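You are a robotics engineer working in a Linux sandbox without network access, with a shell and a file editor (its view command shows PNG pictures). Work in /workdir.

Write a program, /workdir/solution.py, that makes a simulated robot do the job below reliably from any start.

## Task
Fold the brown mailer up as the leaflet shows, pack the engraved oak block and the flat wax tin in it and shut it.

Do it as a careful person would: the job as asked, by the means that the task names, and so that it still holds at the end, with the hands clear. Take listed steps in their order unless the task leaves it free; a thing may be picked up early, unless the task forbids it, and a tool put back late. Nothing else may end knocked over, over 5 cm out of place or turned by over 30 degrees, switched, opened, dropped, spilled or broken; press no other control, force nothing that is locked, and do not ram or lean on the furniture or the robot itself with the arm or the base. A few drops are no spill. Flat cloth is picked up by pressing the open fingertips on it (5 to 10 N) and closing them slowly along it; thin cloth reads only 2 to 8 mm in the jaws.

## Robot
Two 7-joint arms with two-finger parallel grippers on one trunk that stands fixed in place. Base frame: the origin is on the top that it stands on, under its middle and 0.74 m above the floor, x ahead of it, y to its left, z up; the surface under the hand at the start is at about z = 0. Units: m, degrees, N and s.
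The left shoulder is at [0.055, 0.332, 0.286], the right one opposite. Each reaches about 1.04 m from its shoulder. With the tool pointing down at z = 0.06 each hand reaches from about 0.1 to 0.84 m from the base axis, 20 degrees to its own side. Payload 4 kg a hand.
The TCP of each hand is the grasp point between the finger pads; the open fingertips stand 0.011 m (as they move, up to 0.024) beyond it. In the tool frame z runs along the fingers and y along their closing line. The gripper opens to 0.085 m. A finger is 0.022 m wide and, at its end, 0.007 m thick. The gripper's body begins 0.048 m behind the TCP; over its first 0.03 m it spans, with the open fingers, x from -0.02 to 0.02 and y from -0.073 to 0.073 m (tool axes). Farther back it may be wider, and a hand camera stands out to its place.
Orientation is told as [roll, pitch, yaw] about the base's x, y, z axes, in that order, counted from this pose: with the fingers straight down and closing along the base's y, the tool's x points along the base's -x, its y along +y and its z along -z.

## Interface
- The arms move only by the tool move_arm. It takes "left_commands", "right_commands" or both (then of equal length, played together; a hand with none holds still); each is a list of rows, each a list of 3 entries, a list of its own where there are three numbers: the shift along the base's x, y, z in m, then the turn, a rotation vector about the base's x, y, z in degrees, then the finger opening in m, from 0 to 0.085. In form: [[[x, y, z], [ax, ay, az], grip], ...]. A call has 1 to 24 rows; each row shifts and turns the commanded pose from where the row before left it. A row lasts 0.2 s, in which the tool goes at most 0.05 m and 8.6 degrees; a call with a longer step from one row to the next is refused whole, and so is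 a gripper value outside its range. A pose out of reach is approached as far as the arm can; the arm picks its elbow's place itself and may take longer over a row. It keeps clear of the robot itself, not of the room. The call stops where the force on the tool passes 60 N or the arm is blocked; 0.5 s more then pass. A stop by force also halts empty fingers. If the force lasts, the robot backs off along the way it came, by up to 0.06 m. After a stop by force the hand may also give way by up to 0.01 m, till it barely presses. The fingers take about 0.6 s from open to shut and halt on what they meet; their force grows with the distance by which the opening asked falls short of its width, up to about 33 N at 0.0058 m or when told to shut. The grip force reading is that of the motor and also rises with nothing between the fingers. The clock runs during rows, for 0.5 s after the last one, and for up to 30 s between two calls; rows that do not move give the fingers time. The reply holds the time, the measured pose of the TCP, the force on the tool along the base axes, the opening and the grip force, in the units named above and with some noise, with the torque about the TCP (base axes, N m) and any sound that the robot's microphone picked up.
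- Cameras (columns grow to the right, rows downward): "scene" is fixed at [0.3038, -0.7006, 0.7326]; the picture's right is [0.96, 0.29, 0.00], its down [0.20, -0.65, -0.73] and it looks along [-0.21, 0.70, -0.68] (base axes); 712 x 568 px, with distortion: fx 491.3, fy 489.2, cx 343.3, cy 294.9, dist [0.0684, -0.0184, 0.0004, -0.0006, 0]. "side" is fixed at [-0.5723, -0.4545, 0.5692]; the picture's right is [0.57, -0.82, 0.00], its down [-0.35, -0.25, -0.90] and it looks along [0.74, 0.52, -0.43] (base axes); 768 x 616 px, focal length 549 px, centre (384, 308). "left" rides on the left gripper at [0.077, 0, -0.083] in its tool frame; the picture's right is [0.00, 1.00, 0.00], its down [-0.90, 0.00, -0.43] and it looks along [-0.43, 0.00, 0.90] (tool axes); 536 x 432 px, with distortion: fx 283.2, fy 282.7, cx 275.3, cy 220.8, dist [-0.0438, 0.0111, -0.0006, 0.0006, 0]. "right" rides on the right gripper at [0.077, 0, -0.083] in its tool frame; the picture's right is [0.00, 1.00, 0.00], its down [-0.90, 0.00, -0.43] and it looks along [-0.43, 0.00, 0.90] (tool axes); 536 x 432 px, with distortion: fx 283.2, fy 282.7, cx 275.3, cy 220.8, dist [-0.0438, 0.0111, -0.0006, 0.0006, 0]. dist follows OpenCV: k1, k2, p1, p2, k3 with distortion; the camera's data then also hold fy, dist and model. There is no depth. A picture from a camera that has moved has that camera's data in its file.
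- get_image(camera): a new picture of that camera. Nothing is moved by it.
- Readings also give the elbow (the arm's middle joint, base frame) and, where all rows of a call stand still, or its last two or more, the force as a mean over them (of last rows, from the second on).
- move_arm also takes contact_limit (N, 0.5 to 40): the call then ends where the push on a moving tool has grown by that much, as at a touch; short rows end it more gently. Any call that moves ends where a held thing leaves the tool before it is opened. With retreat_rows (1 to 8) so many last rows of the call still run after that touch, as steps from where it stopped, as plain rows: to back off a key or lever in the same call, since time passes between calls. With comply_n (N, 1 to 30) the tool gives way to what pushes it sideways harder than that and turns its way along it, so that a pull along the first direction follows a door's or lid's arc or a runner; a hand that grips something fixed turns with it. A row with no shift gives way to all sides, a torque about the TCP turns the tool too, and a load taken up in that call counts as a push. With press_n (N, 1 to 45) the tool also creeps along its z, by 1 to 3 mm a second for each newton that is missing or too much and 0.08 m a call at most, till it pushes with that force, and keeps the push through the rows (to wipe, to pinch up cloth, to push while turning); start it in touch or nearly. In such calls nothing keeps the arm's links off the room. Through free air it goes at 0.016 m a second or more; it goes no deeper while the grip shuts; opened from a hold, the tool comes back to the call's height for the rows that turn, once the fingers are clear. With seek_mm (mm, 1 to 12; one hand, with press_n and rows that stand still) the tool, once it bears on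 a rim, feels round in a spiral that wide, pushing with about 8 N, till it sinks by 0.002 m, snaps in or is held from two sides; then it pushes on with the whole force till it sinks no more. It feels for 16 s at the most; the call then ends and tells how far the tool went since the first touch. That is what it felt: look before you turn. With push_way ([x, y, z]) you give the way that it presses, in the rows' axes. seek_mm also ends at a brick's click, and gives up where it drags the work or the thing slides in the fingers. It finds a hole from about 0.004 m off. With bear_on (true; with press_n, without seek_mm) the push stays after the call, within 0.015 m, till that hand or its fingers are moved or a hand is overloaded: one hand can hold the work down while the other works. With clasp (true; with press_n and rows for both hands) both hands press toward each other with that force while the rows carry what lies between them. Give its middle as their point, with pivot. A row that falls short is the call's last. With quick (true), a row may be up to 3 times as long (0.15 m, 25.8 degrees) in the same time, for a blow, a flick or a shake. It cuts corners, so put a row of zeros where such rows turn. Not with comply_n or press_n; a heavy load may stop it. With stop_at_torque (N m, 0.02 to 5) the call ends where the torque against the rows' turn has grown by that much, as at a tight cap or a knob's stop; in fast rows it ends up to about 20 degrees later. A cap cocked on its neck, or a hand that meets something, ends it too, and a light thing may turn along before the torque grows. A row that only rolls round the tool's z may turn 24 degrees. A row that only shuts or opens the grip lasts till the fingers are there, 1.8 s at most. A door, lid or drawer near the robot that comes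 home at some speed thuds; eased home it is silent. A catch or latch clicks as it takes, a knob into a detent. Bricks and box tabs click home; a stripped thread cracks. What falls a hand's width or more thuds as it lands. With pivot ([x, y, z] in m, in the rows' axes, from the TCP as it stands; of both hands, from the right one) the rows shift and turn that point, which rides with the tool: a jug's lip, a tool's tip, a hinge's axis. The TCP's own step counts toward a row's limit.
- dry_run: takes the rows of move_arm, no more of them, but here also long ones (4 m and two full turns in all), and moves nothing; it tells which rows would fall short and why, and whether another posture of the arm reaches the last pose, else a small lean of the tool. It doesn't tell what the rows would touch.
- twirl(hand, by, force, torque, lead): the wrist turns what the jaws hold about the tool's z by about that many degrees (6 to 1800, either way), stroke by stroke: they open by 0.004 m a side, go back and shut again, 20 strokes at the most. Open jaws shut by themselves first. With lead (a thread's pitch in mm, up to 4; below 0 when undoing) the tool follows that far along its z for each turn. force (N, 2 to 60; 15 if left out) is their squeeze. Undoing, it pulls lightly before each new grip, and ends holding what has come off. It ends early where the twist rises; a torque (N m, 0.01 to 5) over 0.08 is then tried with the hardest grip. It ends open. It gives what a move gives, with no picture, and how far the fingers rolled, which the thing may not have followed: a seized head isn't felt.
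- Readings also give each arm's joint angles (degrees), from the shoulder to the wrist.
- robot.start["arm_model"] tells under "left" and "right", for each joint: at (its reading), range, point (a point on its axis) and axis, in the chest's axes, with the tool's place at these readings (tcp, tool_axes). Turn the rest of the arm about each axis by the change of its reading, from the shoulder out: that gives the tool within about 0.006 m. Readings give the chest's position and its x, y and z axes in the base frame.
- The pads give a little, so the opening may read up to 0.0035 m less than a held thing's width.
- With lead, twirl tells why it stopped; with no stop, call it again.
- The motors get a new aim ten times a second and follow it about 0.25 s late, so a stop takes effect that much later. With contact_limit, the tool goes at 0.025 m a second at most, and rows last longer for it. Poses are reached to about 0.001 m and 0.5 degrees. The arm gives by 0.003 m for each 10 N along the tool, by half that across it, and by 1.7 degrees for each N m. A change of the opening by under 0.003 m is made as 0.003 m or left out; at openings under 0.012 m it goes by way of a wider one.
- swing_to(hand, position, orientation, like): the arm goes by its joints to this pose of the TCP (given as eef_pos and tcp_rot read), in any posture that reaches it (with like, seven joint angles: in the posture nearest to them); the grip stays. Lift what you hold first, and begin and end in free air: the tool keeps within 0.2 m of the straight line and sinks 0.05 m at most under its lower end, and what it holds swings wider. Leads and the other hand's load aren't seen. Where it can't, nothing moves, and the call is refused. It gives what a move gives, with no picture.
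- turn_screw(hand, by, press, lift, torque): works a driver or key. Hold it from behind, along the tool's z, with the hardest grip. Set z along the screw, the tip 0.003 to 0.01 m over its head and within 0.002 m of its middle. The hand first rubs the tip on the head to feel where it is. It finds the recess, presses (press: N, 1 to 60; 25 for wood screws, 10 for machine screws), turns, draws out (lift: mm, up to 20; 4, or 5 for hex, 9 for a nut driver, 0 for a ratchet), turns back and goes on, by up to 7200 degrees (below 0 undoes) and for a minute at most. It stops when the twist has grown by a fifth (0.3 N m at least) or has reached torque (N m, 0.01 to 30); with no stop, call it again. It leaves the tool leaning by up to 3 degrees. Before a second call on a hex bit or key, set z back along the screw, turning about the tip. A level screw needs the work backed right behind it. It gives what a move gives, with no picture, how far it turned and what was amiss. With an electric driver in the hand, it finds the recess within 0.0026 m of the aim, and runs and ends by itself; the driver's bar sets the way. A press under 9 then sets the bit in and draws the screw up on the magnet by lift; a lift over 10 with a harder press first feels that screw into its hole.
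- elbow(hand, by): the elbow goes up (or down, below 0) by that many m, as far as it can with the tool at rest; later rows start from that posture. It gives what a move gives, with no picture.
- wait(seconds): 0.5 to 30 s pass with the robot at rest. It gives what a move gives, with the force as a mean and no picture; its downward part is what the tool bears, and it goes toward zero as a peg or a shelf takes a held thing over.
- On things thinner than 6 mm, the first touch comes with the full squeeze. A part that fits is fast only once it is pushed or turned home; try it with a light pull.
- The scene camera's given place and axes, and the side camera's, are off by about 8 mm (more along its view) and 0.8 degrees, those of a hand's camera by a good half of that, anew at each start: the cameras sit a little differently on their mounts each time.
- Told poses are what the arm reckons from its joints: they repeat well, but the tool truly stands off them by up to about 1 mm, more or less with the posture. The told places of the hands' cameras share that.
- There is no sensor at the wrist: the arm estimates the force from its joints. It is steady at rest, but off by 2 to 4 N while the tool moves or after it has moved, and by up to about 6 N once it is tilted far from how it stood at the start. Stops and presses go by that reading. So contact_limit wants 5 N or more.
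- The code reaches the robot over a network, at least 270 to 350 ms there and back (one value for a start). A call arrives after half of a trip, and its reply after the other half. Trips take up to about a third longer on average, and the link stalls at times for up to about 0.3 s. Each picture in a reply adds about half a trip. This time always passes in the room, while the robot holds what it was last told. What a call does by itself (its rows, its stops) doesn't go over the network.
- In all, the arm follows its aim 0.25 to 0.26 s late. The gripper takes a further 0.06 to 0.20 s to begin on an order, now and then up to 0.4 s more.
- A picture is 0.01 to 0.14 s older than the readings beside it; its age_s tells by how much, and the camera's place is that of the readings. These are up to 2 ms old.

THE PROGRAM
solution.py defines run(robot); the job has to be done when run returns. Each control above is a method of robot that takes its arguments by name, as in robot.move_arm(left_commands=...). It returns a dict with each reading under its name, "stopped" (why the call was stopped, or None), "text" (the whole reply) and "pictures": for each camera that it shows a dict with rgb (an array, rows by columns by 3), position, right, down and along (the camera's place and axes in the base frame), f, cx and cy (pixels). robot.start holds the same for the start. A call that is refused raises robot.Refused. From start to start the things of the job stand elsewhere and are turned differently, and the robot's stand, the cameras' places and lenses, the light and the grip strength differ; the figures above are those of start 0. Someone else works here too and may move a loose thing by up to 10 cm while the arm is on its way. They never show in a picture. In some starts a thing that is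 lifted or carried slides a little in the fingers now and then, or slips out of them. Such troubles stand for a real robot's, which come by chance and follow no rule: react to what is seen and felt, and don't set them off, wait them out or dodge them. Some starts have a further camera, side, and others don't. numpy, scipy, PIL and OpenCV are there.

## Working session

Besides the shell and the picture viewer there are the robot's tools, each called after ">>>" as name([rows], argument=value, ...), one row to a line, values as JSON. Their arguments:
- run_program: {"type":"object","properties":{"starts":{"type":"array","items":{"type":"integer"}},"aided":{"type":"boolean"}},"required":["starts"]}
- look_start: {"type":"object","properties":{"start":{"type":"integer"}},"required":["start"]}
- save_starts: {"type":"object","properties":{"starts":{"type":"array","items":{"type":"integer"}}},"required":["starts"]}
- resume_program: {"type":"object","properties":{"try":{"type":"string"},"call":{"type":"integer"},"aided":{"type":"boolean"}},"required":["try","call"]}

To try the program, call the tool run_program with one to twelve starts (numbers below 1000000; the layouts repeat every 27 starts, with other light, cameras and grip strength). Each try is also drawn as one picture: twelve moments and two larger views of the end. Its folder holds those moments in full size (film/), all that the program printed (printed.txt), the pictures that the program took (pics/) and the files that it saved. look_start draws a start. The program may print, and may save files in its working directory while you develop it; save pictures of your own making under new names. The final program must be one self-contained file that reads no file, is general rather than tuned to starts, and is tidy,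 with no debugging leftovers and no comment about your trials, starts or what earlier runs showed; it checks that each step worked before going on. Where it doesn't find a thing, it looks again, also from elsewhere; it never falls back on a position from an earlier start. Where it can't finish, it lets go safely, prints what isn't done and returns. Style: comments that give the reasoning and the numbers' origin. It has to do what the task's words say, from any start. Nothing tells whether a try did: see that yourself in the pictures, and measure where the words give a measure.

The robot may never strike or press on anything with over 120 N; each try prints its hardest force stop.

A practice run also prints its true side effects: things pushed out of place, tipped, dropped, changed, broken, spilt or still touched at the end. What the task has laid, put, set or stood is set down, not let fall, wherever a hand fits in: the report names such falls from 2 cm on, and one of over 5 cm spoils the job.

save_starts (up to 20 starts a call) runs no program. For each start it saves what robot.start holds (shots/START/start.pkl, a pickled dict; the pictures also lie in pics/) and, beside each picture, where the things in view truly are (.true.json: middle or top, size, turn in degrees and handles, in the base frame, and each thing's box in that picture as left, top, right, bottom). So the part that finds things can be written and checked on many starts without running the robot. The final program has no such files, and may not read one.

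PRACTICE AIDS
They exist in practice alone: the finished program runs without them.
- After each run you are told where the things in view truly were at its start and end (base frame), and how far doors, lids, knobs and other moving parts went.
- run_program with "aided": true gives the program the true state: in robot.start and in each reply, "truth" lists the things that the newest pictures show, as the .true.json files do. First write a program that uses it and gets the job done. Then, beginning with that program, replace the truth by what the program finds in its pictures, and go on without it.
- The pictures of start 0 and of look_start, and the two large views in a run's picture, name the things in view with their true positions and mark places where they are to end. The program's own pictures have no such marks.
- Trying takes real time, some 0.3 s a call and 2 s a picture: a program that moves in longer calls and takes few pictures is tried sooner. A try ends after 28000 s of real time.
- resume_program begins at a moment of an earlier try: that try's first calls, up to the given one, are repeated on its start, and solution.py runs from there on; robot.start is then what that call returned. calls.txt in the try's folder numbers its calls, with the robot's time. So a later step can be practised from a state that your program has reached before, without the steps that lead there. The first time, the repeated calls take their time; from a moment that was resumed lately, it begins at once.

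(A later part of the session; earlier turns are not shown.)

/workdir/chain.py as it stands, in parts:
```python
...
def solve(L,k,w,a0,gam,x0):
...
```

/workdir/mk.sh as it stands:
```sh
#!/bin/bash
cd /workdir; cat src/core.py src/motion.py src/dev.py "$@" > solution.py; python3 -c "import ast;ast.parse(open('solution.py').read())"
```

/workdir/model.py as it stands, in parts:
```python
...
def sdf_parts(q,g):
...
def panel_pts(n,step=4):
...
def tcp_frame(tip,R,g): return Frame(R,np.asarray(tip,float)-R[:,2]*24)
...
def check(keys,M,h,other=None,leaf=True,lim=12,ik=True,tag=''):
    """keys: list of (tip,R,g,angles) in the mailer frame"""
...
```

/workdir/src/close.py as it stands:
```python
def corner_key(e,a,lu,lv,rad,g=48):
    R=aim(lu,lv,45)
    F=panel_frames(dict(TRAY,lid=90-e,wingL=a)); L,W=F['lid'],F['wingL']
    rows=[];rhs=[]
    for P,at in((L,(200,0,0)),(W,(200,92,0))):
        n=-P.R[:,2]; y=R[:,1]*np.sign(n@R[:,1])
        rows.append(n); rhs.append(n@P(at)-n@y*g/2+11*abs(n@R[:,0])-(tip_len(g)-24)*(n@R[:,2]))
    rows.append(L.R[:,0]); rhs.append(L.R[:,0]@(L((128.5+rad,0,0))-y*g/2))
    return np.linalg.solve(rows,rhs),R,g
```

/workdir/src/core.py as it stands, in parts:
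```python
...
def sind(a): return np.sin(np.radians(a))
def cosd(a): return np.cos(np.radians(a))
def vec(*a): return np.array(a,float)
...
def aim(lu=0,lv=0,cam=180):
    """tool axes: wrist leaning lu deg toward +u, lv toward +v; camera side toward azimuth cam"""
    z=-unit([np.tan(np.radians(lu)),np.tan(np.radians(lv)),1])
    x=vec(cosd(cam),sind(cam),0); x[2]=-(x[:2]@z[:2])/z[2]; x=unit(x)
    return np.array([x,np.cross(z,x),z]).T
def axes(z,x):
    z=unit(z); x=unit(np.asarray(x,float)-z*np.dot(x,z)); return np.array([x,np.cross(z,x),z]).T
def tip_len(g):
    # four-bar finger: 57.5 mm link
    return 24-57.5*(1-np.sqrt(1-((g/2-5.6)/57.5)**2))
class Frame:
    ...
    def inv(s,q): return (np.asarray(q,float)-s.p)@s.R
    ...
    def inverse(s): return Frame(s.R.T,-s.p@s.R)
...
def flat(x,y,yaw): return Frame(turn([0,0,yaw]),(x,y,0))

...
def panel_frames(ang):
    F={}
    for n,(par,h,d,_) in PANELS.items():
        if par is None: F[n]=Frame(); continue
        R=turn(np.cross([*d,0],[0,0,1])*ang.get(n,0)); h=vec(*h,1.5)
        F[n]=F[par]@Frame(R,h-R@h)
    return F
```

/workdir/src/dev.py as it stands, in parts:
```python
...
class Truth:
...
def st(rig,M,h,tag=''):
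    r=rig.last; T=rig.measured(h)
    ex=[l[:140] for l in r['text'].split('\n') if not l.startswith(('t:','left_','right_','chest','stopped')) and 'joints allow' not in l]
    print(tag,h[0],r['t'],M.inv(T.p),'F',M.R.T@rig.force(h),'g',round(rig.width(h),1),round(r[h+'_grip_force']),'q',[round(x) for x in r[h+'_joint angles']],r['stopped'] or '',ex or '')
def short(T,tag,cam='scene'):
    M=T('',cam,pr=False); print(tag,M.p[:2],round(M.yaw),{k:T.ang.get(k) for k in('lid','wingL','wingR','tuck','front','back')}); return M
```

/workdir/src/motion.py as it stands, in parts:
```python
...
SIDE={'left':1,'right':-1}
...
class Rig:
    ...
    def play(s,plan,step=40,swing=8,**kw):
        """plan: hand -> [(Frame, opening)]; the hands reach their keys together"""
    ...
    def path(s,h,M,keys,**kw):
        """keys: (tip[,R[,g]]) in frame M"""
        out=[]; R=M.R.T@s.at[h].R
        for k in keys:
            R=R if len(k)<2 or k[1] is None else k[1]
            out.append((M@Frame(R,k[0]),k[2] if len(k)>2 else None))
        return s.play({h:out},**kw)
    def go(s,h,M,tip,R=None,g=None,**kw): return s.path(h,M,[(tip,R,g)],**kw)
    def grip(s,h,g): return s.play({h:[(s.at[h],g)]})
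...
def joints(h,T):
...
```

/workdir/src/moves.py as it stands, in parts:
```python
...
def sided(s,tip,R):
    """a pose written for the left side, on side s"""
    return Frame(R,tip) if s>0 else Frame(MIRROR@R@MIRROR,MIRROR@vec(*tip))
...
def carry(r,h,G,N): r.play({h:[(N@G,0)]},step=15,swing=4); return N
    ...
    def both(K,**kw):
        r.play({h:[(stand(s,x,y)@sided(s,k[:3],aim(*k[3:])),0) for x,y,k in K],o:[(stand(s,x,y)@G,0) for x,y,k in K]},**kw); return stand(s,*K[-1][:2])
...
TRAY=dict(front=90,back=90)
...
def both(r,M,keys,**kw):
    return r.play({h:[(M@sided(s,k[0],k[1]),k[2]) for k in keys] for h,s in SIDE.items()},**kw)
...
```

>>> resume_program(try="039_start0", call=276, aided=true)

```text
start 0: the program ran to its end; ended at 566 s after 30 calls; force stops 0; side effects: none; picture: runs/040_start0/film.png
truly, at the start (base frame, m): brown mailer middle [0.201, 0.155, 0.002], turned -99.0 degrees; engraved oak block middle [0.17, 0.595, 0.01], turned 96.0 degrees; brown mailer inside top [0.205, 0.154, 0.003], turned -99.0 degrees; flat wax tin middle [0.037, -0.109, 0.01], turned -10.0 degrees; brown mailer right lid wing middle [0.37, 0.01, 0.002], turned to 0.0 degrees (shut 90.0, open 0.0); brown mailer lid middle [0.388, 0.126, 0.002], turned to -0.0 degrees (shut 90.0, open 0.0); brown mailer right back ear middle [0.274, 0.014, 0.002], turned to 0.0 degrees (shut 90.0, open 0.0); brown mailer back wall middle [0.296, 0.14, 0.002], turned to -0.0 degrees (shut 90.0, open 0.0); brown mailer tuck flap middle [0.476, 0.112, 0.002], turned to -0.0 degrees (shut 90.0, open 0.0); brown mailer left lid wing middle [0.406, 0.241, 0.002], turned to 0.0 degrees (shut 90.0, open 0.0); brown mailer right outer wall middle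 [0.18, 0.019, 0.002], turned to 0.0 degrees (shut 90.0, open 0.0); brown mailer right wall top middle [0.175, -0.017, 0.002], turned to 0.0 degrees (shut 90.0, open 0.0); brown mailer left back ear middle [0.314, 0.266, 0.002], turned to 0.0 degrees (shut 90.0, open 0.0); brown mailer right inner wall middle [0.169, -0.053, 0.002], turned to 0.0 degrees (shut 90.0, open 0.0); mailer leaflet middle [0.431, -0.262, 0.133], turned -95.0 degrees; brown mailer left outer wall middle [0.223, 0.29, 0.002], turned to 0.0 degrees (shut 90.0, open 0.0)
truly, at the end (base frame, m): brown mailer middle [0.218, -0.001, 0.002], turned -90.0 degrees; engraved oak block middle [0.218, -0.025, 0.013], turned 180.0 degrees; brown mailer inside top [0.222, -0.001, 0.003], turned -90.0 degrees; flat wax tin middle [0.037, -0.109, 0.01], turned -10.0 degrees; brown mailer left lid wing middle [0.219, 0.092, 0.094], turned to 88.1 degrees (shut 90.0, open 0.0); brown mailer right lid wing middle [0.217, -0.094, 0.094], turned to 88.1 degrees (shut 90.0, open 0.0); brown mailer left wall top middle [0.219, 0.099, 0.069], turned to 81.5 degrees (shut 90.0, open 0.0); brown mailer right wall top middle [0.217, -0.101, 0.069], turned to 81.2 degrees (shut 90.0, open 0.0); brown mailer lid middle [0.236, -0.001, 0.111], turned to 43.4 degrees (shut 90.0, open 0.0); brown mailer tuck flap middle [0.173, 0.0, 0.175], turned to 1.0 degrees (shut 90.0, open 0.0); brown mailer left inner wall middle [0.219, 0.096, 0.037], turned to 97.8 degrees (shut 90.0, open 0.0); brown mailer right inner wall middle [0.217, -0.097, 0.037], turned to 98.1 degrees (shut 90.0, open 0.0); brown mailer left outer wall middle [0.219, 0.103, 0.035], turned to 89.6 degrees (shut 90.0, open 0.0); brown mailer right outer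 wall middle [0.217, -0.104, 0.035], turned to 89.6 degrees (shut 90.0, open 0.0); brown mailer back wall middle [0.279, -0.001, 0.035], turned to 91.1 degrees (shut 90.0, open 0.0); brown mailer front wall middle [0.156, 0.0, 0.035], turned to 90.0 degrees (shut 90.0, open 0.0)
truly, parts that move: brown mailer right lid wing turns from 90 (shut) to 0 (open) degrees: 0 at the start, 0 to 97.6 on the way, 88.1 at the end; brown mailer lid turns from 90 (shut) to 0 (open) degrees: -0 at the start, -1 to 59.1 on the way, 43.4 at the end; brown mailer right back ear turns from 90 (shut) to 0 (open) degrees: 0 at the start, 0 to 0 on the way, 0 at the end; brown mailer back wall turns from 90 (shut) to 0 (open) degrees: -0 at the start, -0 to 91.1 on the way, 91.1 at the end; brown mailer tuck flap turns from 90 (shut) to 0 (open) degrees: -0 at the start, -0 to 1.1 on the way, 1 at the end; brown mailer left lid wing turns from 90 (shut) to 0 (open) degrees: 0 at the start, 0 to 98.6 on the way, 88.1 at the end; brown mailer right outer wall turns from 90 (shut) to 0 (open) degrees: 0 at the start, 0 to 89.7 on the way, 89.6 at the end; brown mailer right wall top turns from 90 (shut) to 0 (open) degrees: 0 at the start, 0 to 81.2 on the way, 81.2 at the end
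held [228.8   0.2] 0 {'lid': 43.0, 'wingL': 95.6, 'wingR': 94.9, 'tuck': 1.1, 'front': 89.9, 'back': 91.1}
e48 [228.2   0.2] 0 {'lid': 36.9, 'wingL': 98.6, 'wingR': 95.1, 'tuck': 1.1, 'front': 89.9, 'back': 91.1}
e54 [226.2   0. ] 0 {'lid': 30.0, 'wingL': 98.5, 'wingR': 95.8, 'tuck': 1.1, 'front': 89.9, 'back': 91.1}
e60 [225.9   0. ] 0 {'lid': 23.8, 'wingL': 97.4, 'wingR': 97.1, 'tuck': 1.1, 'front': 89.9, 'back': 91.1}
e68 [224.7   0. ] 0 {'lid': 15.7, 'wingL': 98.6, 'wingR': 97.6, 'tuck': 1.1, 'front': 89.9, 'back': 91.1}
e50 [223.4   0. ] 0 {'lid': 31.3, 'wingL': 97.0, 'wingR': 95.5, 'tuck': 1.1, 'front': 89.9, 'back': 91.1}
e35 [223.4   0. ] 0 {'lid': 46.9, 'wingL': 96.5, 'wingR': 95.6, 'tuck': 1.1, 'front': 89.9, 'back': 91.1}
e22 [223.4   0. ] 0 {'lid': 58.1, 'wingL': 94.3, 'wingR': 92.2, 'tuck': 1.1, 'front': 89.9, 'back': 91.1}
e22 [222.8  -0.2] 0 {'lid': 59.1, 'wingL': 88.5, 'wingR': 88.5, 'tuck': 1.0, 'front': 90.0, 'back': 91.1}
e30 [219.4  -0.6] 0 {'lid': 50.4, 'wingL': 88.2, 'wingR': 88.2, 'tuck': 1.0, 'front': 90.0, 'back': 91.1}
e38 [218.2  -0.6] 0 {'lid': 43.4, 'wingL': 88.1, 'wingR': 88.1, 'tuck': 1.0, 'front': 90.0, 'back': 91.1}
e46 [218.2  -0.6] 0 {'lid': 43.4, 'wingL': 88.1, 'wingR': 88.1, 'tuck': 1.0, 'front': 90.0, 'back': 91.1}
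e54 [218.2  -0.6] 0 {'lid': 43.4, 'wingL': 88.1, 'wingR': 88.1, 'tuck': 1.0, 'front': 90.0, 'back': 91.1}
e62 [218.2  -0.6] 0 {'lid': 43.4, 'wingL': 88.1, 'wingR': 88.1, 'tuck': 1.0, 'front': 90.0, 'back': 91.1}
later [218.2  -0.6] 0 {'lid': 43.4, 'wingL': 88.1, 'wingR': 88.1, 'tuck': 1.0, 'front': 90.0, 'back': 91.1}
```

```bash
cd /workdir; cat >> src/close.py <<'EOF'
def tuck_key(e,t,d,R):
    F=panel_frames(dict(TRAY,lid=90-e,tuck=t))['tuck']; n=-F.R[:,2]
    return F((248+d,0,0))+R[:,0]*11*np.clip(4*n@R[:,0],-1,1)
EOF
cat > e7.py <<'EOF'
def run(robot):
  try:
    r=Rig(robot); T=Truth(r); M=short(T,'held')
    r.play({h:[(Frame(r.at[h].R,r.at[h].p+(10,s*70,70)),None)] for h,s in SIDE.items()})
    R=aim(20,0,180); r.swing('left',M@Frame(R,(100,10,150))); r.grip('left',80)
    r.path('left',M,[((85,10,45),),((75,10,40),)],step=15); st(r,M,'left')
    R=aim(0,0,180); e=90-T.ang['lid']
    r.swing('right',Frame(aim(0,0,120),(170,-120,260))); r.grip('right',0); r.swing('right',M@Frame(R,tuck_key(e,0,50,R)+(0,0,35))); st(r,M,'right'); short(T,'ready'); robot.wait(seconds=.5)
    for K in([(e,0),(44,15),(42,30)],[(41,45),(40,60)],[(40,75),(40,90)],[(39,102),(38,112)]):
        r.path('right',M,[(tuck_key(*k,50,R),) for k in K],step=10); short(T,str(K[-1]))
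  except Exception as e: print('ERR',repr(e)[-700:])
EOF
./mk.sh src/moves.py src/close.py e7.py; tail -3 runs/040_start0/calls.txt
```

```text
304 560.5 s get_image
305 565.6 s wait
306 566.1 s get_image
```

>>> resume_program(try="040_start0", call=305, aided=true)

```text
start 0: the program ran to its end; ended at 606 s after 18 calls; force stops 0; side effects: sample mailer flap is still touched; picture: runs/041_start0/film.png
truly, at the start (base frame, m): brown mailer middle [0.201, 0.155, 0.002], turned -99.0 degrees; engraved oak block middle [0.17, 0.595, 0.01], turned 96.0 degrees; brown mailer inside top [0.205, 0.154, 0.003], turned -99.0 degrees; flat wax tin middle [0.037, -0.109, 0.01], turned -10.0 degrees; brown mailer right lid wing middle [0.37, 0.01, 0.002], turned to 0.0 degrees (shut 90.0, open 0.0); brown mailer lid middle [0.388, 0.126, 0.002], turned to -0.0 degrees (shut 90.0, open 0.0); brown mailer right back ear middle [0.274, 0.014, 0.002], turned to 0.0 degrees (shut 90.0, open 0.0); brown mailer back wall middle [0.296, 0.14, 0.002], turned to -0.0 degrees (shut 90.0, open 0.0); brown mailer tuck flap middle [0.476, 0.112, 0.002], turned to -0.0 degrees (shut 90.0, open 0.0); brown mailer left lid wing middle [0.406, 0.241, 0.002], turned to 0.0 degrees (shut 90.0, open 0.0); brown mailer right outer wall middle [0.18, 0.019, 0.002], turned to 0.0 degrees (shut 90.0, open 0.0); brown mailer right wall top middle [0.175, -0.017, 0.002], turned to 0.0 degrees (shut 90.0, open 0.0); brown mailer left back ear middle [0.314, 0.266, 0.002], turned to 0.0 degrees (shut 90.0, open 0.0); brown mailer right inner wall middle [0.169, -0.053, 0.002], turned to 0.0 degrees (shut 90.0, open 0.0); mailer leaflet middle [0.431, -0.262,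 0.133], turned -95.0 degrees; brown mailer left outer wall middle [0.223, 0.29, 0.002], turned to 0.0 degrees (shut 90.0, open 0.0)
truly, at the end (base frame, m): brown mailer middle [0.218, -0.001, 0.002], turned -90.0 degrees; engraved oak block middle [0.219, -0.025, 0.013], turned 180.0 degrees; flat wax tin middle [0.037, -0.109, 0.01], turned -10.0 degrees; brown mailer tuck flap middle [0.131, 0.0, 0.096], turned to 2.1 degrees (shut 90.0, open 0.0); brown mailer back wall middle [0.279, -0.001, 0.035], turned to 91.1 degrees (shut 90.0, open 0.0); brown mailer lid middle [0.22, -0.001, 0.08], turned to 77.8 degrees (shut 90.0, open 0.0); brown mailer front wall middle [0.157, 0.0, 0.035], turned to 90.0 degrees (shut 90.0, open 0.0); brown mailer left lid wing middle [0.215, 0.092, 0.056], turned to 88.9 degrees (shut 90.0, open 0.0); brown mailer left inner wall middle [0.219, 0.096, 0.037], turned to 97.8 degrees (shut 90.0, open 0.0); brown mailer left wall top middle [0.219, 0.1, 0.069], turned to 81.5 degrees (shut 90.0, open 0.0); brown mailer right lid wing middle [0.214, -0.093, 0.056], turned to 88.9 degrees (shut 90.0, open 0.0); brown mailer right wall top middle [0.218, -0.101, 0.069], turned to 81.2 degrees (shut 90.0, open 0.0); brown mailer left outer wall middle [0.219, 0.103, 0.035], turned to 89.6 degrees (shut 90.0, open 0.0); brown mailer right outer wall middle [0.218, -0.104, 0.035], turned to 89.7 degrees (shut 90.0, open 0.0); mailer leaflet middle [0.433, -0.261, 0.133], turned -95.0 degrees
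truly, parts that move: brown mailer right lid wing turns from 90 (shut) to 0 (open) degrees: 0 at the start, 0 to 97.6 on the way, 88.9 at the end; brown mailer lid turns from 90 (shut) to 0 (open) degrees: -0 at the start, -0 to 78 on the way, 77.8 at the end; brown mailer right back ear turns from 90 (shut) to 0 (open) degrees: 0 at the start, 0 to 0 on the way, 0 at the end; brown mailer back wall turns from 90 (shut) to 0 (open) degrees: -0 at the start, -0 to 91.1 on the way, 91.1 at the end; brown mailer tuck flap turns from 90 (shut) to 0 (open) degrees: -0 at the start, -0 to 2.9 on the way, 2.1 at the end; brown mailer left lid wing turns from 90 (shut) to 0 (open) degrees: 0 at the start, 0 to 98.6 on the way, 88.9 at the end; brown mailer right outer wall turns from 90 (shut) to 0 (open) degrees: 0 at the start, 0 to 89.7 on the way, 89.7 at the end; brown mailer right wall top turns from 90 (shut) to 0 (open) degrees: 0 at the start, 0 to 81.2 on the way, 81.2 at the end
held [218.2  -0.6] 0 {'lid': 43.4, 'wingL': 88.1, 'wingR': 88.1, 'tuck': 1.0, 'front': 90.0, 'back': 91.1}
 l 582.3 [74.4 10.2 40.3] F [ 2.1 -0.6 -1.5] g 80.1 0 q [40, 42, -4, 100, -13, 54, 146]  
 r 593.9 [-42.8   0.2 227.4] F [ 1.2 -0.9  0.1] g 0.0 24 q [69, 9, -2, 107, 1, 64, 108]  
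ready [218.2  -0.6] 0 {'lid': 43.4, 'wingL': 88.1, 'wingR': 88.1, 'tuck': 1.0, 'front': 90.0, 'back': 91.1}
(42, 30) [217.6  -0.6] 0 {'lid': 54.9, 'wingL': 88.3, 'wingR': 88.4, 'tuck': 2.3, 'front': 90.0, 'back': 91.1}
(40, 60) [217.6  -0.6] 0 {'lid': 66.2, 'wingL': 88.6, 'wingR': 88.6, 'tuck': 2.9, 'front': 90.0, 'back': 91.1}
(40, 90) [218.2  -0.6] 0 {'lid': 73.6, 'wingL': 88.8, 'wingR': 88.8, 'tuck': 2.7, 'front': 90.0, 'back': 91.1}
(38, 112) [218.4  -0.6] 0 {'lid': 77.9, 'wingL': 88.9, 'wingR': 88.9, 'tuck': 2.1, 'front': 90.0, 'back': 91.1}
```

```bash
cd /workdir; cat > e7.py <<'EOF'
def run(robot):
  try:
    r=Rig(robot); T=Truth(r); M=short(T,'held'); R=aim(0,0,180)
    r.go('right',M,(-45,0,73)); robot.wait(seconds=4); short(T,'down')
    r.go('right',M,(-45,0,140)); short(T,'free'); robot.wait(seconds=10); short(T,'later')
    r.go('right',M,(-120,0,180)); r.last=robot.wait(seconds=2); st(r,M,'right')
    for t in(0,10,20,40,60,80):
        r.go('right',M,tuck_key(2+t/15,t,45,R),step=10); r.last=robot.wait(seconds=3); st(r,M,'right'); short(T,'t%d'%t)
    r.go('right',M,(-135,0,40)); short(T,'free'); r.last=robot.wait(seconds=5); st(r,M,'right'); short(T,'later')
  except Exception as e: print('ERR',repr(e)[-700:])
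EOF
./mk.sh src/moves.py src/close.py e7.py; tail -3 runs/041_start0/calls.txt
```

```text
321 604.0 s get_image
322 605.6 s move_arm
323 606.0 s get_image
```

>>> resume_program(try="041_start0", call=322, aided=true)

```text
start 0: the program ran to its end; ended at 668 s after 29 calls; force stops 0; side effects: sample mailer back is still touched; sample mailer flap is still touched; picture: runs/042_start0/film.png
truly, at the start (base frame, m): brown mailer middle [0.201, 0.155, 0.002], turned -99.0 degrees; engraved oak block middle [0.17, 0.595, 0.01], turned 96.0 degrees; brown mailer inside top [0.205, 0.154, 0.003], turned -99.0 degrees; flat wax tin middle [0.037, -0.109, 0.01], turned -10.0 degrees; brown mailer right lid wing middle [0.37, 0.01, 0.002], turned to 0.0 degrees (shut 90.0, open 0.0); brown mailer lid middle [0.388, 0.126, 0.002], turned to -0.0 degrees (shut 90.0, open 0.0); brown mailer right back ear middle [0.274, 0.014, 0.002], turned to 0.0 degrees (shut 90.0, open 0.0); brown mailer back wall middle [0.296, 0.14, 0.002], turned to -0.0 degrees (shut 90.0, open 0.0); brown mailer tuck flap middle [0.476, 0.112, 0.002], turned to -0.0 degrees (shut 90.0, open 0.0); brown mailer left lid wing middle [0.406, 0.241, 0.002], turned to 0.0 degrees (shut 90.0, open 0.0); brown mailer right outer wall middle [0.18, 0.019, 0.002], turned to 0.0 degrees (shut 90.0, open 0.0); brown mailer right wall top middle [0.175, -0.017, 0.002], turned to 0.0 degrees (shut 90.0, open 0.0); brown mailer left back ear middle [0.314, 0.266, 0.002], turned to 0.0 degrees (shut 90.0, open 0.0); brown mailer right inner wall middle [0.169, -0.053, 0.002], turned to 0.0 degrees (shut 90.0, open 0.0); mailer leaflet middle [0.431, -0.262, 0.133], turned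 -95.0 degrees; brown mailer left outer wall middle [0.223, 0.29, 0.002], turned to 0.0 degrees (shut 90.0, open 0.0)
truly, at the end (base frame, m): brown mailer middle [0.23, -0.001, 0.011], turned -90.0 degrees; engraved oak block middle [0.227, -0.025, 0.021], turned -180.0 degrees; flat wax tin middle [0.037, -0.109, 0.01], turned -10.0 degrees; brown mailer back wall middle [0.285, -0.001, 0.053], turned to 91.1 degrees (shut 90.0, open 0.0); brown mailer tuck flap middle [0.135, -0.001, 0.056], turned to 28.5 degrees (shut 90.0, open 0.0); brown mailer front wall middle [0.165, -0.001, 0.034], turned to 91.1 degrees (shut 90.0, open 0.0); brown mailer lid middle [0.22, -0.001, 0.08], turned to 86.4 degrees (shut 90.0, open 0.0); brown mailer left lid wing middle [0.222, 0.091, 0.055], turned to 89.0 degrees (shut 90.0, open 0.0); brown mailer left inner wall middle [0.225, 0.095, 0.045], turned to 97.7 degrees (shut 90.0, open 0.0); brown mailer left outer wall middle [0.225, 0.102, 0.044], turned to 89.7 degrees (shut 90.0, open 0.0); brown mailer left wall top middle [0.22, 0.099, 0.077], turned to 81.6 degrees (shut 90.0, open 0.0); brown mailer right lid wing middle [0.221, -0.093, 0.055], turned to 89.0 degrees (shut 90.0, open 0.0); brown mailer right wall top middle [0.219, -0.101, 0.078], turned to 81.3 degrees (shut 90.0, open 0.0); brown mailer right outer wall middle [0.224, -0.105, 0.044], turned to 89.7 degrees (shut 90.0, open 0.0); mailer leaflet middle [0.433, -0.261, 0.133], turned -95.0 degrees
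truly, parts that move: brown mailer right lid wing turns from 90 (shut) to 0 (open) degrees: 0 at the start, 0 to 89.1 on the way, 89 at the end; brown mailer lid turns from 90 (shut) to 0 (open) degrees: -0 at the start, -0 to 88.1 on the way, 86.4 at the end; brown mailer right back ear turns from 90 (shut) to 0 (open) degrees: 0 at the start, 0 to 0 on the way, 0 at the end; brown mailer back wall turns from 90 (shut) to 0 (open) degrees: -0 at the start, -0 to 91.2 on the way, 91.1 at the end; brown mailer tuck flap turns from 90 (shut) to 0 (open) degrees: -0 at the start, -0 to 49.4 on the way, 28.5 at the end; brown mailer left lid wing turns from 90 (shut) to 0 (open) degrees: 0 at the start, 0 to 89.1 on the way, 89 at the end; brown mailer right outer wall turns from 90 (shut) to 0 (open) degrees: 0 at the start, 0 to 89.7 on the way, 89.7 at the end; brown mailer right wall top turns from 90 (shut) to 0 (open) degrees: 0 at the start, 0 to 81.3 on the way, 81.3 at the end
held [218.4  -0.6] 0 {'lid': 77.9, 'wingL': 88.9, 'wingR': 88.9, 'tuck': 2.1, 'front': 90.0, 'back': 91.1}
down [218.6  -0.6] 0 {'lid': 87.3, 'wingL': 89.0, 'wingR': 89.0, 'tuck': 1.5, 'front': 90.0, 'back': 91.1}
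free [218.6  -0.6] 0 {'lid': 63.7, 'wingL': 88.6, 'wingR': 88.6, 'tuck': 1.4, 'front': 90.0, 'back': 91.1}
later [218.6  -0.6] 0 {'lid': 63.7, 'wingL': 88.6, 'wingR': 88.6, 'tuck': 1.4, 'front': 90.0, 'back': 91.1}
 r 630.6 [-119.6   -0.3  180.1] F [ 1.1 -0.2 -1.1] g 0.0 23 q [77, 11, -7, 115, 2, 54, 95]  
 r 637.6 [-101.6    0.2   75.2] F [ 0.3 -1.2  1.9] g 0.0 23 q [77, 23, -4, 124, 3, 33, 97]  
t0 [219.4  -0.6] -1 {'lid': 86.3, 'wingL': 89.0, 'wingR': 89.0, 'tuck': 3.3, 'front': 90.0, 'back': 91.1}
 r 643.3 [-108.4    0.    69.7] F [ 1.5 -0.1  2.5] g 0.0 23 q [78, 24, -4, 125, 3, 32, 96]  
t10 [219.2  -0.6] -1 {'lid': 88.1, 'wingL': 89.1, 'wingR': 89.1, 'tuck': 3.0, 'front': 90.0, 'back': 91.1}
 r 649.0 [-112.6    0.4   64.6] F [1.4 0.6 3.2] g 0.0 23 q [79, 24, -4, 125, 3, 30, 95]  
t20 [219.2  -0.6] -1 {'lid': 88.0, 'wingL': 89.1, 'wingR': 89.1, 'tuck': 6.6, 'front': 90.1, 'back': 91.1}
 r 654.7 [-107.7    0.8   54.4] F [-2.   0.4  3.1] g 0.0 23 q [78, 26, -4, 125, 4, 29, 96]  
t40 [231.4  -1. ] -1 {'lid': 87.9, 'wingL': 89.0, 'wingR': 89.0, 'tuck': 11.3, 'front': 90.2, 'back': 91.1}
 r 660.4 [-99.2  -0.1  46.2] F [-5.9 -2.2  3.3] g 0.0 23 q [76, 28, -4, 126, 4, 27, 97]  
t60 [234.4  -1. ] 0 {'lid': 87.5, 'wingL': 89.0, 'wingR': 89.0, 'tuck': 28.0, 'front': 90.9, 'back': 91.1}
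 r 666.2 [-86.5  -0.7  40.5] F [-7.2 -0.5  2.3] g 0.0 23 q [73, 29, -5, 125, 4, 26, 99]  
t80 [236.6  -1. ] 0 {'lid': 86.7, 'wingL': 89.0, 'wingR': 89.0, 'tuck': 49.4, 'front': 91.2, 'back': 91.1}
ERR RuntimeError(['left_eef_pos: [0.301, 0.0099, 0.0624]', 'left_joint angles: [39.6, 41.8, -4.6, 100.3, -13.0, 53.6, 145.8]', 'right_eef_pos: [0.0985, -0.0005, 0.0639]', 'right_joint angles: [81.3, 28.0, -2.4, 126.6, 2.6, 25.5, 94.2]', "right hand out of reach, approached as far as the arm can: row 2 (row 2: the arm would meet the robot's body; short by 0.015 m and 0.0 degrees)"])
```

```bash
cd /workdir; cat > t7.py <<'EOF'
from model import *
exec(open('src/motion.py').read())
TRAY=dict(front=90,back=90,fearL=90,fearR=90,bearL=90,bearR=90,outerL=90,outerR=90,topL=82,topR=82,innerL=98,innerR=98,wingL=60,wingR=60)
def tuck_grip(lid,t,v,c,skew=0):
    F=panel_frames(dict(TRAY,lid=lid,tuck=t))['tuck']
    return F((248+28,v,1.5)),F.R@axes((-cosd(skew),sind(skew),0),(0,c,0))
M=flat(220,40,0)
for c,v in((1,-30),(-1,-30)):
  for hv,hl in((62,15),):
    H=(vec(-61.4,hv,25),aim(0,hl,-90),3)
    K=[(*tuck_grip(l,t,v,c),3,dict(TRAY,lid=l,tuck=t)) for l,t in((0,0),(-25,25),(-50,50),(-52,70),(-52,90),(-52,108),(-30,64))]
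    check(K,M,'right',other=H,lim=25)
    print([np.round(joints('right',M@Frame(k[1],k[0]))) for k in K][-2])
check([(*H,dict(TRAY,lid=14,tuck=64))],M,'left',lim=25)
def front_key(e,t,g,beta,lv=0):
    R=aim(-beta,lv,90)
    F=panel_frames(dict(TRAY,lid=90-e,tuck=t)); rows=[];rhs=[]
    for P,at,sg in((F['lid'],(248,0,0),1),(F['tuck'],(248,0,0),-1)):
        n=-P.R[:,2]; y=R[:,1]*sg*np.sign(R[0,1])
        rows.append(n); rhs.append(n@P(at)-n@y*g/2+7*max(0,-n@y)+11*abs(n@R[:,0])-(tip_len(g)-24)*(n@R[:,2]))
    rows.append((0,1,0)); rhs.append(0)
    return np.linalg.solve(rows,rhs),R,g
K=[]
for e,t,g in((45,62,62),(43,80,60),(42,95,58),(41,105,54),(40,113,50),(32,110,48),(26,107,46),(20,104,44)):
    A=dict(TRAY,wingL=90,wingR=90,lid=90-e,tuck=t); K.append((*front_key(e,t,g,22),A))
    k=K[-1]; T=tcp_frame(*k[:3]); F=panel_frames(A)
    for n,o in(('lid',128.5),('tuck',248)):
        P=panel_pts(n,2); d=np.min(list(sdf_parts(T.inv(F[n](P)),k[2]).values()),0); i=d.argmin(); print(n,P[i][0]-o,round(d[i]-1.5,1),end=' | ')
    print('tip',F['tuck']((311,0,0)))
check(K,flat(225,0,0),'right',other=(vec(75,0,40),aim(18,0,180),80),lim=25)
EOF
python3 t7.py
```

```text
==  right
[ 61 -30 216] W484 57 17 0 99 -0 64 33 | pad/tuck -0, spr/tuck 4
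[112 -30 205] W503 52 21 1 95 -0 64 39 | pad/tuck -0, spr/tuck 4
[153 -30 173] W512 48 27 1 93 -0 60 43 | pad/tuck -0, spr/tuck 4
[147 -30 169] W444 62 21 4 107 20 44 18 | pad/tuck -0, spr/tuck 4
[138 -30 164] W380 81 22 9 120 56 41 -28 | pad/tuck -0, spr/tuck 4
[132 -30 158] W345 91 33 5 126 78 55 -65 | mod/other -10, pad/tuck -0, spr/tuck 4, pad/lid 23
[105 -30 195] W396 75 17 -2 117 47 49 -20 | pad/tuck -0, spr/tuck 4
[ 87.  33.   0. 126.  79.  58. -65.]
==  right
[ 61 -30 216] W484 57 17 0 99 -0 64 -147 | pad/tuck -0, spr/tuck 4
[112 -30 205] W503 52 21 1 95 -0 64 -141 | pad/tuck -0, spr/tuck 4
[153 -30 173] W512 48 27 1 93 -0 60 -137 | pad/tuck -0, spr/tuck 4
[147 -30 169] W444 62 21 4 107 20 44 -162 | pad/tuck -0, spr/tuck 4
[138 -30 164] W380 115 31 57 121 22 26 -175 | pad/tuck -0, spr/tuck 4
[132 -30 158] W345 134 56 74 128 6 14 -175 | pad/tuck -0, spr/tuck 4, sbox/other 13, pad/lid 23
[105 -30 195] W396 119 23 56 118 21 36 -173 | pad/tuck -0, spr/tuck 4
[ 87.  33.   0. 126.  79.  58. 115.]
==  left
[-61  62  25] W183 6 64 -86 145 84 59 -60 ERR 16 7 | mod/tuck -6, pad/front -0, kn/front 0, spr/innerL 1, spr/topL 1, spr/fearL 5, spr/outerL 8, base/wingL 8, fol/innerL 11, fol/topL 12, fol/fearL 15, fol/outerL 18, pad/base 19
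lid 119.5 6.2 | tuck 63.0 0.9 | tip [-83.8   0.  136.1]
lid 106.0 0.3 | tuck 54.0 0.0 | tip [-77.2   0.  113.4]
lid 92.0 0.2 | tuck 50.0 0.2 | tip [-66.5   0.   99.1]
lid 84.0 0.0 | tuck 48.0 0.0 | tip [-57.8   0.   91. ]
lid 80.0 0.1 | tuck 46.0 0.0 | tip [-50.    0.   85.6]
lid 80.0 0.2 | tuck 40.0 0.2 | tip [-54.5   0.   70.6]
lid 80.0 0.0 | tuck 34.0 0.0 | tip [-57.3   0.   59. ]
lid 82.0 0.1 | tuck 28.0 0.1 | tip [-59.   0.  47.]
==  right
[-54   0 143] W370 91 17 -1 122 31 47 -25 | pad/tuck 1, pad/lid 6, fol/other 33
[-40   0 125] W362 90 19 0 123 33 43 -26 | pad/lid 0, pad/tuck 0, coup/other 24
[-30   0 115] W358 89 20 1 124 35 40 -26 | pad/lid 0, pad/tuck 0, coup/other 12, spr/tuck 20, spr/lid 20
[-25   0 111] W357 87 21 0 124 36 39 -26 | pad/lid 0, pad/tuck 0, coup/other 6, spr/tuck 19, spr/lid 19
[-20   0 108] W356 87 21 0 124 37 39 -26 | pad/lid 0, pad/tuck 1, coup/other 2, spr/lid 20, spr/tuck 20
[-26   0 100] W353 88 23 0 125 38 38 -28 | pad/lid 0, pad/tuck 0, coup/other 9, pad/front 22, spr/tuck 24, spr/lid 24
[-30   0  94] W350 88 23 0 125 38 37 -30 | pad/lid 0, pad/tuck 1, coup/other 15, pad/front 15, spr/tuck 22, spr/lid 22
[-34   0  87] W348 89 24 0 126 39 36 -32 | pad/tuck 0, pad/lid 1, pad/front 9, coup/other 19, spr/lid 21, spr/tuck 21
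```

```bash
cd /workdir; cat >> src/close.py <<'EOF'
def tuck_grip(lid,t,v=30):
    F=panel_frames(dict(TRAY,lid=lid,tuck=t))['tuck']
    return F((248+28,v,1.5)),F.R@axes((-1,0,0),(0,-1,0))
def raise2(r,T,M,e0,rad):
    R=aim(0,0,180); key=lambda e:(61.4+rad*cosd(e)+12,30,68.5+rad*sind(e)-20)
    p=vec(*key(e0))+(14,0,0); r.swing('left',M@Frame(R,(p[0],30,275))); r.grip('left',0)
    r.path('left',M,[(p,)]+[(key(e),) for e in np.linspace(e0,104,7)],step=15); r.robot.wait(seconds=3); short(T,'pushed')
    r.path('left',M,[(key(86),),(vec(*key(86))+(10,0,60),)],step=30); short(T,'raised')
def front_key(e,t,d,g):
    R=aim(-22,0,90); P=panel_frames(dict(TRAY,lid=90-e,tuck=t))['tuck']; n=-P.R[:,2]; y=R[:,1]*np.sign(R[0,1])
    return P((248+d,0,0))+y*(g/2+7*(n@y>0))-R[:,2]*(tip_len(g)-24),R,g
EOF
cat > e7.py <<'EOF'
def run(robot):
  try:
    r=Rig(robot); T=Truth(r); M=short(T,'start')
    r.play({h:[(Frame(r.at[h].R,r.at[h].p+(0,s*70,60)),None)] for h,s in SIDE.items()})
    r.swing('left',Frame(aim(0,0,-60),(290,200,280)))
    R=aim(0,-10,90); r.swing('right',Frame(R,(160,-150,200))); r.swing('right',M@Frame(R,(-66,-55,110))); r.grip('right',40)
    r.go('right',M,(-61.4,-55,35)); r.grip('right',0); st(r,M,'right'); G=M.inverse()@r.at['right']; M=carry(r,'right',G,flat(212,50,0)); short(T,'held')
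    p,R=tuck_grip(0,0); r.swing('left',M@Frame(R,p+(0,0,55))); r.grip('left',40); r.go('left',M,p); r.grip('left',0); st(r,M,'left'); short(T,'pinched')
    for K in(((-20,20),(-40,40),(-58,58)),((-62,75),(-62,92),(-62,108))):
        r.path('left',M,[tuck_grip(*k) for k in K],step=15,swing=6); st(r,M,'left'); st(r,M,'right'); short(T,str(K[-1]))
    robot.wait(seconds=3)
    r.path('left',M,[tuck_grip(*k) for k in((-50,86),(-36,63))]); p,R=tuck_grip(-36,63); r.grip('left',40); r.go('left',M,p-50*R[:,2]); short(T,'free')
    r.go('left',M,(70,30,275)); raise2(r,T,M,90+T.ang['lid'],119.5)
    M=carry(r,'right',G,flat(222,20,0)); r.grip('right',40); r.go('right',M,(-66,-55,110)); r.go('right',M,(-66,-150,160)); M=short(T,'let go'); robot.wait(seconds=.5)
  except Exception as e: print('ERR',repr(e)[-700:])
EOF
./mk.sh src/moves.py src/close.py e7.py
```

```text
(no output)
```

>>> resume_program(try="038_start0", call=263, aided=true)

```text
start 0: the program ran to its end; ended at 578 s after 38 calls; force stops 0; side effects: none; picture: runs/043_start0/film.png
truly, at the start (base frame, m): brown mailer middle [0.201, 0.155, 0.002], turned -99.0 degrees; engraved oak block middle [0.17, 0.595, 0.01], turned 96.0 degrees; brown mailer inside top [0.205, 0.154, 0.003], turned -99.0 degrees; flat wax tin middle [0.037, -0.109, 0.01], turned -10.0 degrees; brown mailer right lid wing middle [0.37, 0.01, 0.002], turned to 0.0 degrees (shut 90.0, open 0.0); brown mailer lid middle [0.388, 0.126, 0.002], turned to -0.0 degrees (shut 90.0, open 0.0); brown mailer right back ear middle [0.274, 0.014, 0.002], turned to 0.0 degrees (shut 90.0, open 0.0); brown mailer back wall middle [0.296, 0.14, 0.002], turned to -0.0 degrees (shut 90.0, open 0.0); brown mailer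 tuck flap middle [0.476, 0.112, 0.002], turned to -0.0 degrees (shut 90.0, open 0.0); brown mailer left lid wing middle [0.406, 0.241, 0.002], turned to 0.0 degrees (shut 90.0, open 0.0); brown mailer right outer wall middle [0.18, 0.019, 0.002], turned to 0.0 degrees (shut 90.0, open 0.0); brown mailer right wall top middle [0.175, -0.017, 0.002], turned to 0.0 degrees (shut 90.0, open 0.0); brown mailer left back ear middle [0.314, 0.266, 0.002], turned to 0.0 degrees (shut 90.0, open 0.0); brown mailer right inner wall middle [0.169, -0.053, 0.002], turned to 0.0 degrees (shut 90.0, open 0.0); mailer leaflet middle [0.431, -0.262, 0.133], turned -95.0 degrees; brown mailer left outer wall middle [0.223, 0.29, 0.002], turned to 0.0 degrees (shut 90.0, open 0.0)
truly, at the end (base frame, m): brown mailer middle [0.222, 0.02, 0.002], turned -90.0 degrees; engraved oak block middle [0.222, -0.004, 0.013], turned -180.0 degrees; brown mailer inside top [0.226, 0.02, 0.003], turned -90.0 degrees; flat wax tin middle [0.037, -0.109, 0.01], turned -10.0 degrees; brown mailer tuck flap middle [0.262, 0.02, 0.207], turned to 53.2 degrees (shut 90.0, open 0.0); brown mailer right lid wing middle [0.263, -0.085, 0.13], turned to 59.3 degrees (shut 90.0, open 0.0); brown mailer left lid wing middle [0.262, 0.125, 0.13], turned to 59.3 degrees (shut 90.0, open 0.0); brown mailer lid middle [0.284, 0.02, 0.128], turned to -2.7 degrees (shut 90.0, open 0.0); brown mailer right wall top middle [0.222, -0.08, 0.069], turned to 81.8 degrees (shut 90.0, open 0.0); brown mailer right outer wall middle [0.222, -0.084, 0.035], turned to 89.6 degrees (shut 90.0, open 0.0); brown mailer right inner wall middle [0.222, -0.077, 0.037], turned to 97.5 degrees (shut 90.0, open 0.0); brown mailer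 left wall top middle [0.222, 0.12, 0.069], turned to 81.9 degrees (shut 90.0, open 0.0); brown mailer front wall middle [0.16, 0.02, 0.035], turned to 90.0 degrees (shut 90.0, open 0.0); brown mailer back wall middle [0.283, 0.02, 0.035], turned to 91.0 degrees (shut 90.0, open 0.0); brown mailer left inner wall middle [0.222, 0.116, 0.036], turned to 97.4 degrees (shut 90.0, open 0.0); brown mailer left outer wall middle [0.222, 0.123, 0.035], turned to 89.6 degrees (shut 90.0, open 0.0)
truly, parts that move: brown mailer right lid wing turns from 90 (shut) to 0 (open) degrees: 0 at the start, 0 to 59.7 on the way, 59.3 at the end; brown mailer lid turns from 90 (shut) to 0 (open) degrees: -0 at the start, -59.8 to 10.8 on the way, -2.7 at the end; brown mailer right back ear turns from 90 (shut) to 0 (open) degrees: 0 at the start, 0 to 0 on the way, 0 at the end; brown mailer back wall turns from 90 (shut) to 0 (open) degrees: -0 at the start, -0 to 91.1 on the way, 91 at the end; brown mailer tuck flap turns from 90 (shut) to 0 (open) degrees: -0 at the start, -0 to 107.1 on the way, 53.2 at the end; brown mailer left lid wing turns from 90 (shut) to 0 (open) degrees: 0 at the start, 0 to 59.6 on the way, 59.3 at the end; brown mailer right outer wall turns from 90 (shut) to 0 (open) degrees: 0 at the start, 0 to 89.7 on the way, 89.6 at the end; brown mailer right wall top turns from 90 (shut) to 0 (open) degrees: 0 at the start, 0 to 81.8 on the way, 81.8 at the end
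start [233.7   0.2] 0 {'lid': -0.6, 'wingL': 59.6, 'wingR': 59.7, 'tuck': 1.0, 'front': None, 'back': 90.7}
 r 522.9 [-61.5 -55.2  35.4] F [ 0.5 -0.5  0.3] g 2.9 28 q [56, 25, -8, 142, -16, 4, 43]  
held [211.6  50. ] 0 {'lid': -0.7, 'wingL': 59.6, 'wingR': 59.6, 'tuck': 1.0, 'front': 90.1, 'back': 90.6}
 l 531.2 [ 61.8  30.2 215.8] F [1.3 0.3 0.1] g 2.9 27 q [48, 8, -1, 112, 0, 61, 40]  
pinched [211.8  50. ] 0 {'lid': -1.2, 'wingL': 59.5, 'wingR': 59.6, 'tuck': 0.7, 'front': 90.1, 'back': 90.6}
 l 534.5 [163.7  30.  161.6] F [ 0.9 -0.9  3.8] g 2.9 28 q [39, 21, 2, 105, -1, 54, 53]  
 r 534.5 [-61.5 -55.3  35.6] F [ 3.2 -0.5 -0.2] g 2.9 28 q [69, 26, -2, 136, -17, 9, 36]  
(-58, 58) [211.8  50. ] 0 {'lid': -55.1, 'wingL': 59.4, 'wingR': 59.4, 'tuck': 56.2, 'front': 90.0, 'back': 88.4}
 l 538.4 [147.5  29.9 145.4] F [ 2.5 -0.5  5.5] g 2.9 28 q [125, 38, 71, 141, 65, 6, -40]  
 r 538.4 [-62.  -55.5  35.7] F [ 1.  -2.5  0.7] g 2.9 28 q [69, 26, -2, 136, -18, 8, 36]  
(-62, 108) [211.2  50. ] 0 {'lid': -59.6, 'wingL': 59.3, 'wingR': 59.4, 'tuck': 107.0, 'front': 90.2, 'back': 88.5}
free [211.6  50.2] 0 {'lid': -25.2, 'wingL': 59.3, 'wingR': 59.3, 'tuck': 57.2, 'front': 90.0, 'back': 89.9}
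pushed [208.4  50. ] 2 {'lid': 10.8, 'wingL': 59.3, 'wingR': 59.3, 'tuck': 52.5, 'front': 89.0, 'back': 91.1}
raised [211.8  50. ] 0 {'lid': -2.5, 'wingL': 59.3, 'wingR': 59.3, 'tuck': 53.2, 'front': 90.0, 'back': 91.1}
let go [221.8  19.8] 0 {'lid': -2.7, 'wingL': 59.3, 'wingR': 59.3, 'tuck': 53.2, 'front': 90.0, 'back': 91.0}
```

```bash
cd /workdir; cat > e7.py <<'EOF'
def run(robot):
  try:
    r=Rig(robot); T=Truth(r); M=short(T,'start')
    p,R,g=corner_key(93,60,8,26,84)
    r.go('left',M,(120,150,280))
    r.swing('right',M@sided(-1,(-20,220,215),aim(0,10,0)))
    for h,s in SIDE.items():
        r.swing(h,M@sided(s,p+(8,55,55),R))
    both(r,M,[(p+(8,55,55),R,g),(p+(4,28,10),R,g),(p+(2,4,0),R,g)],step=15)
    both(r,M,[corner_key(90,a,8,26,84) for a in(80,99)],step=8); short(T,'clasp')
    both(r,M,[corner_key(*k) for k in((80,99,8,25,84),(70,99,8,24,84),(60,99,10,23,85),(50,99,12,22,86),(40,99,14,22,87),(28,97,16,22,90))],step=8); short(T,'down'); robot.wait(seconds=2)
    p,R,g=corner_key(28,97,16,22,90); both(r,M,[(p+(0,14,2),R,g),(p+(5,60,25),R,g),(p+(5,80,80),R,g)],step=20); M=short(T,'released'); e=90-T.ang['lid']; t=T.ang['tuck']
    R=aim(12,0,0); r.swing('left',M@Frame(R,(100,0,130))); r.grip('left',80)
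    r.path('left',M,[((85,0,45),),((74.5,0,40),)],step=15); st(r,M,'left')
    p,R,g=front_key(e,t,48,62)
    r.swing('right',Frame(aim(0,0,60),(170,-140,220))); r.grip('right',g); r.swing('right',M@Frame(R,p+(-6,0,45))); st(r,M,'right'); short(T,'ready'); robot.wait(seconds=.5)
    for K in([(e,t,48,62),(43,70,48,62),(43,80,48,62)],[(42,95,48,62),(41,105,47,57),(40,113,46,50)],[(32,113,40,48)],[(26,108,34,46),(20,104,28,44)]):
        r.path('right',M,[front_key(*k) for k in K],step=10); st(r,M,'right'); short(T,str(K[-1]))
    p,R,g=front_key(20,104,28,44); r.go('right',M,p+(-10,0,40)); short(T,'free'); robot.wait(seconds=.5)
    r.go('right',M,(-45,0,150),aim(-10,0,90),0); r.go('right',M,(-45,0,70),step=12); st(r,M,'right'); robot.wait(seconds=4); short(T,'pressed')
    r.go('right',M,(-45,0,150)); short(T,'free'); r.go('left',M,(95,0,150)); robot.wait(seconds=10); short(T,'later')
  except Exception as e: print('ERR',repr(e)[-700:])
EOF
./mk.sh src/moves.py src/close.py e7.py; tail -2 runs/043_start0/calls.txt
```

```text
300 576.0 s get_image
301 577.6 s wait
```

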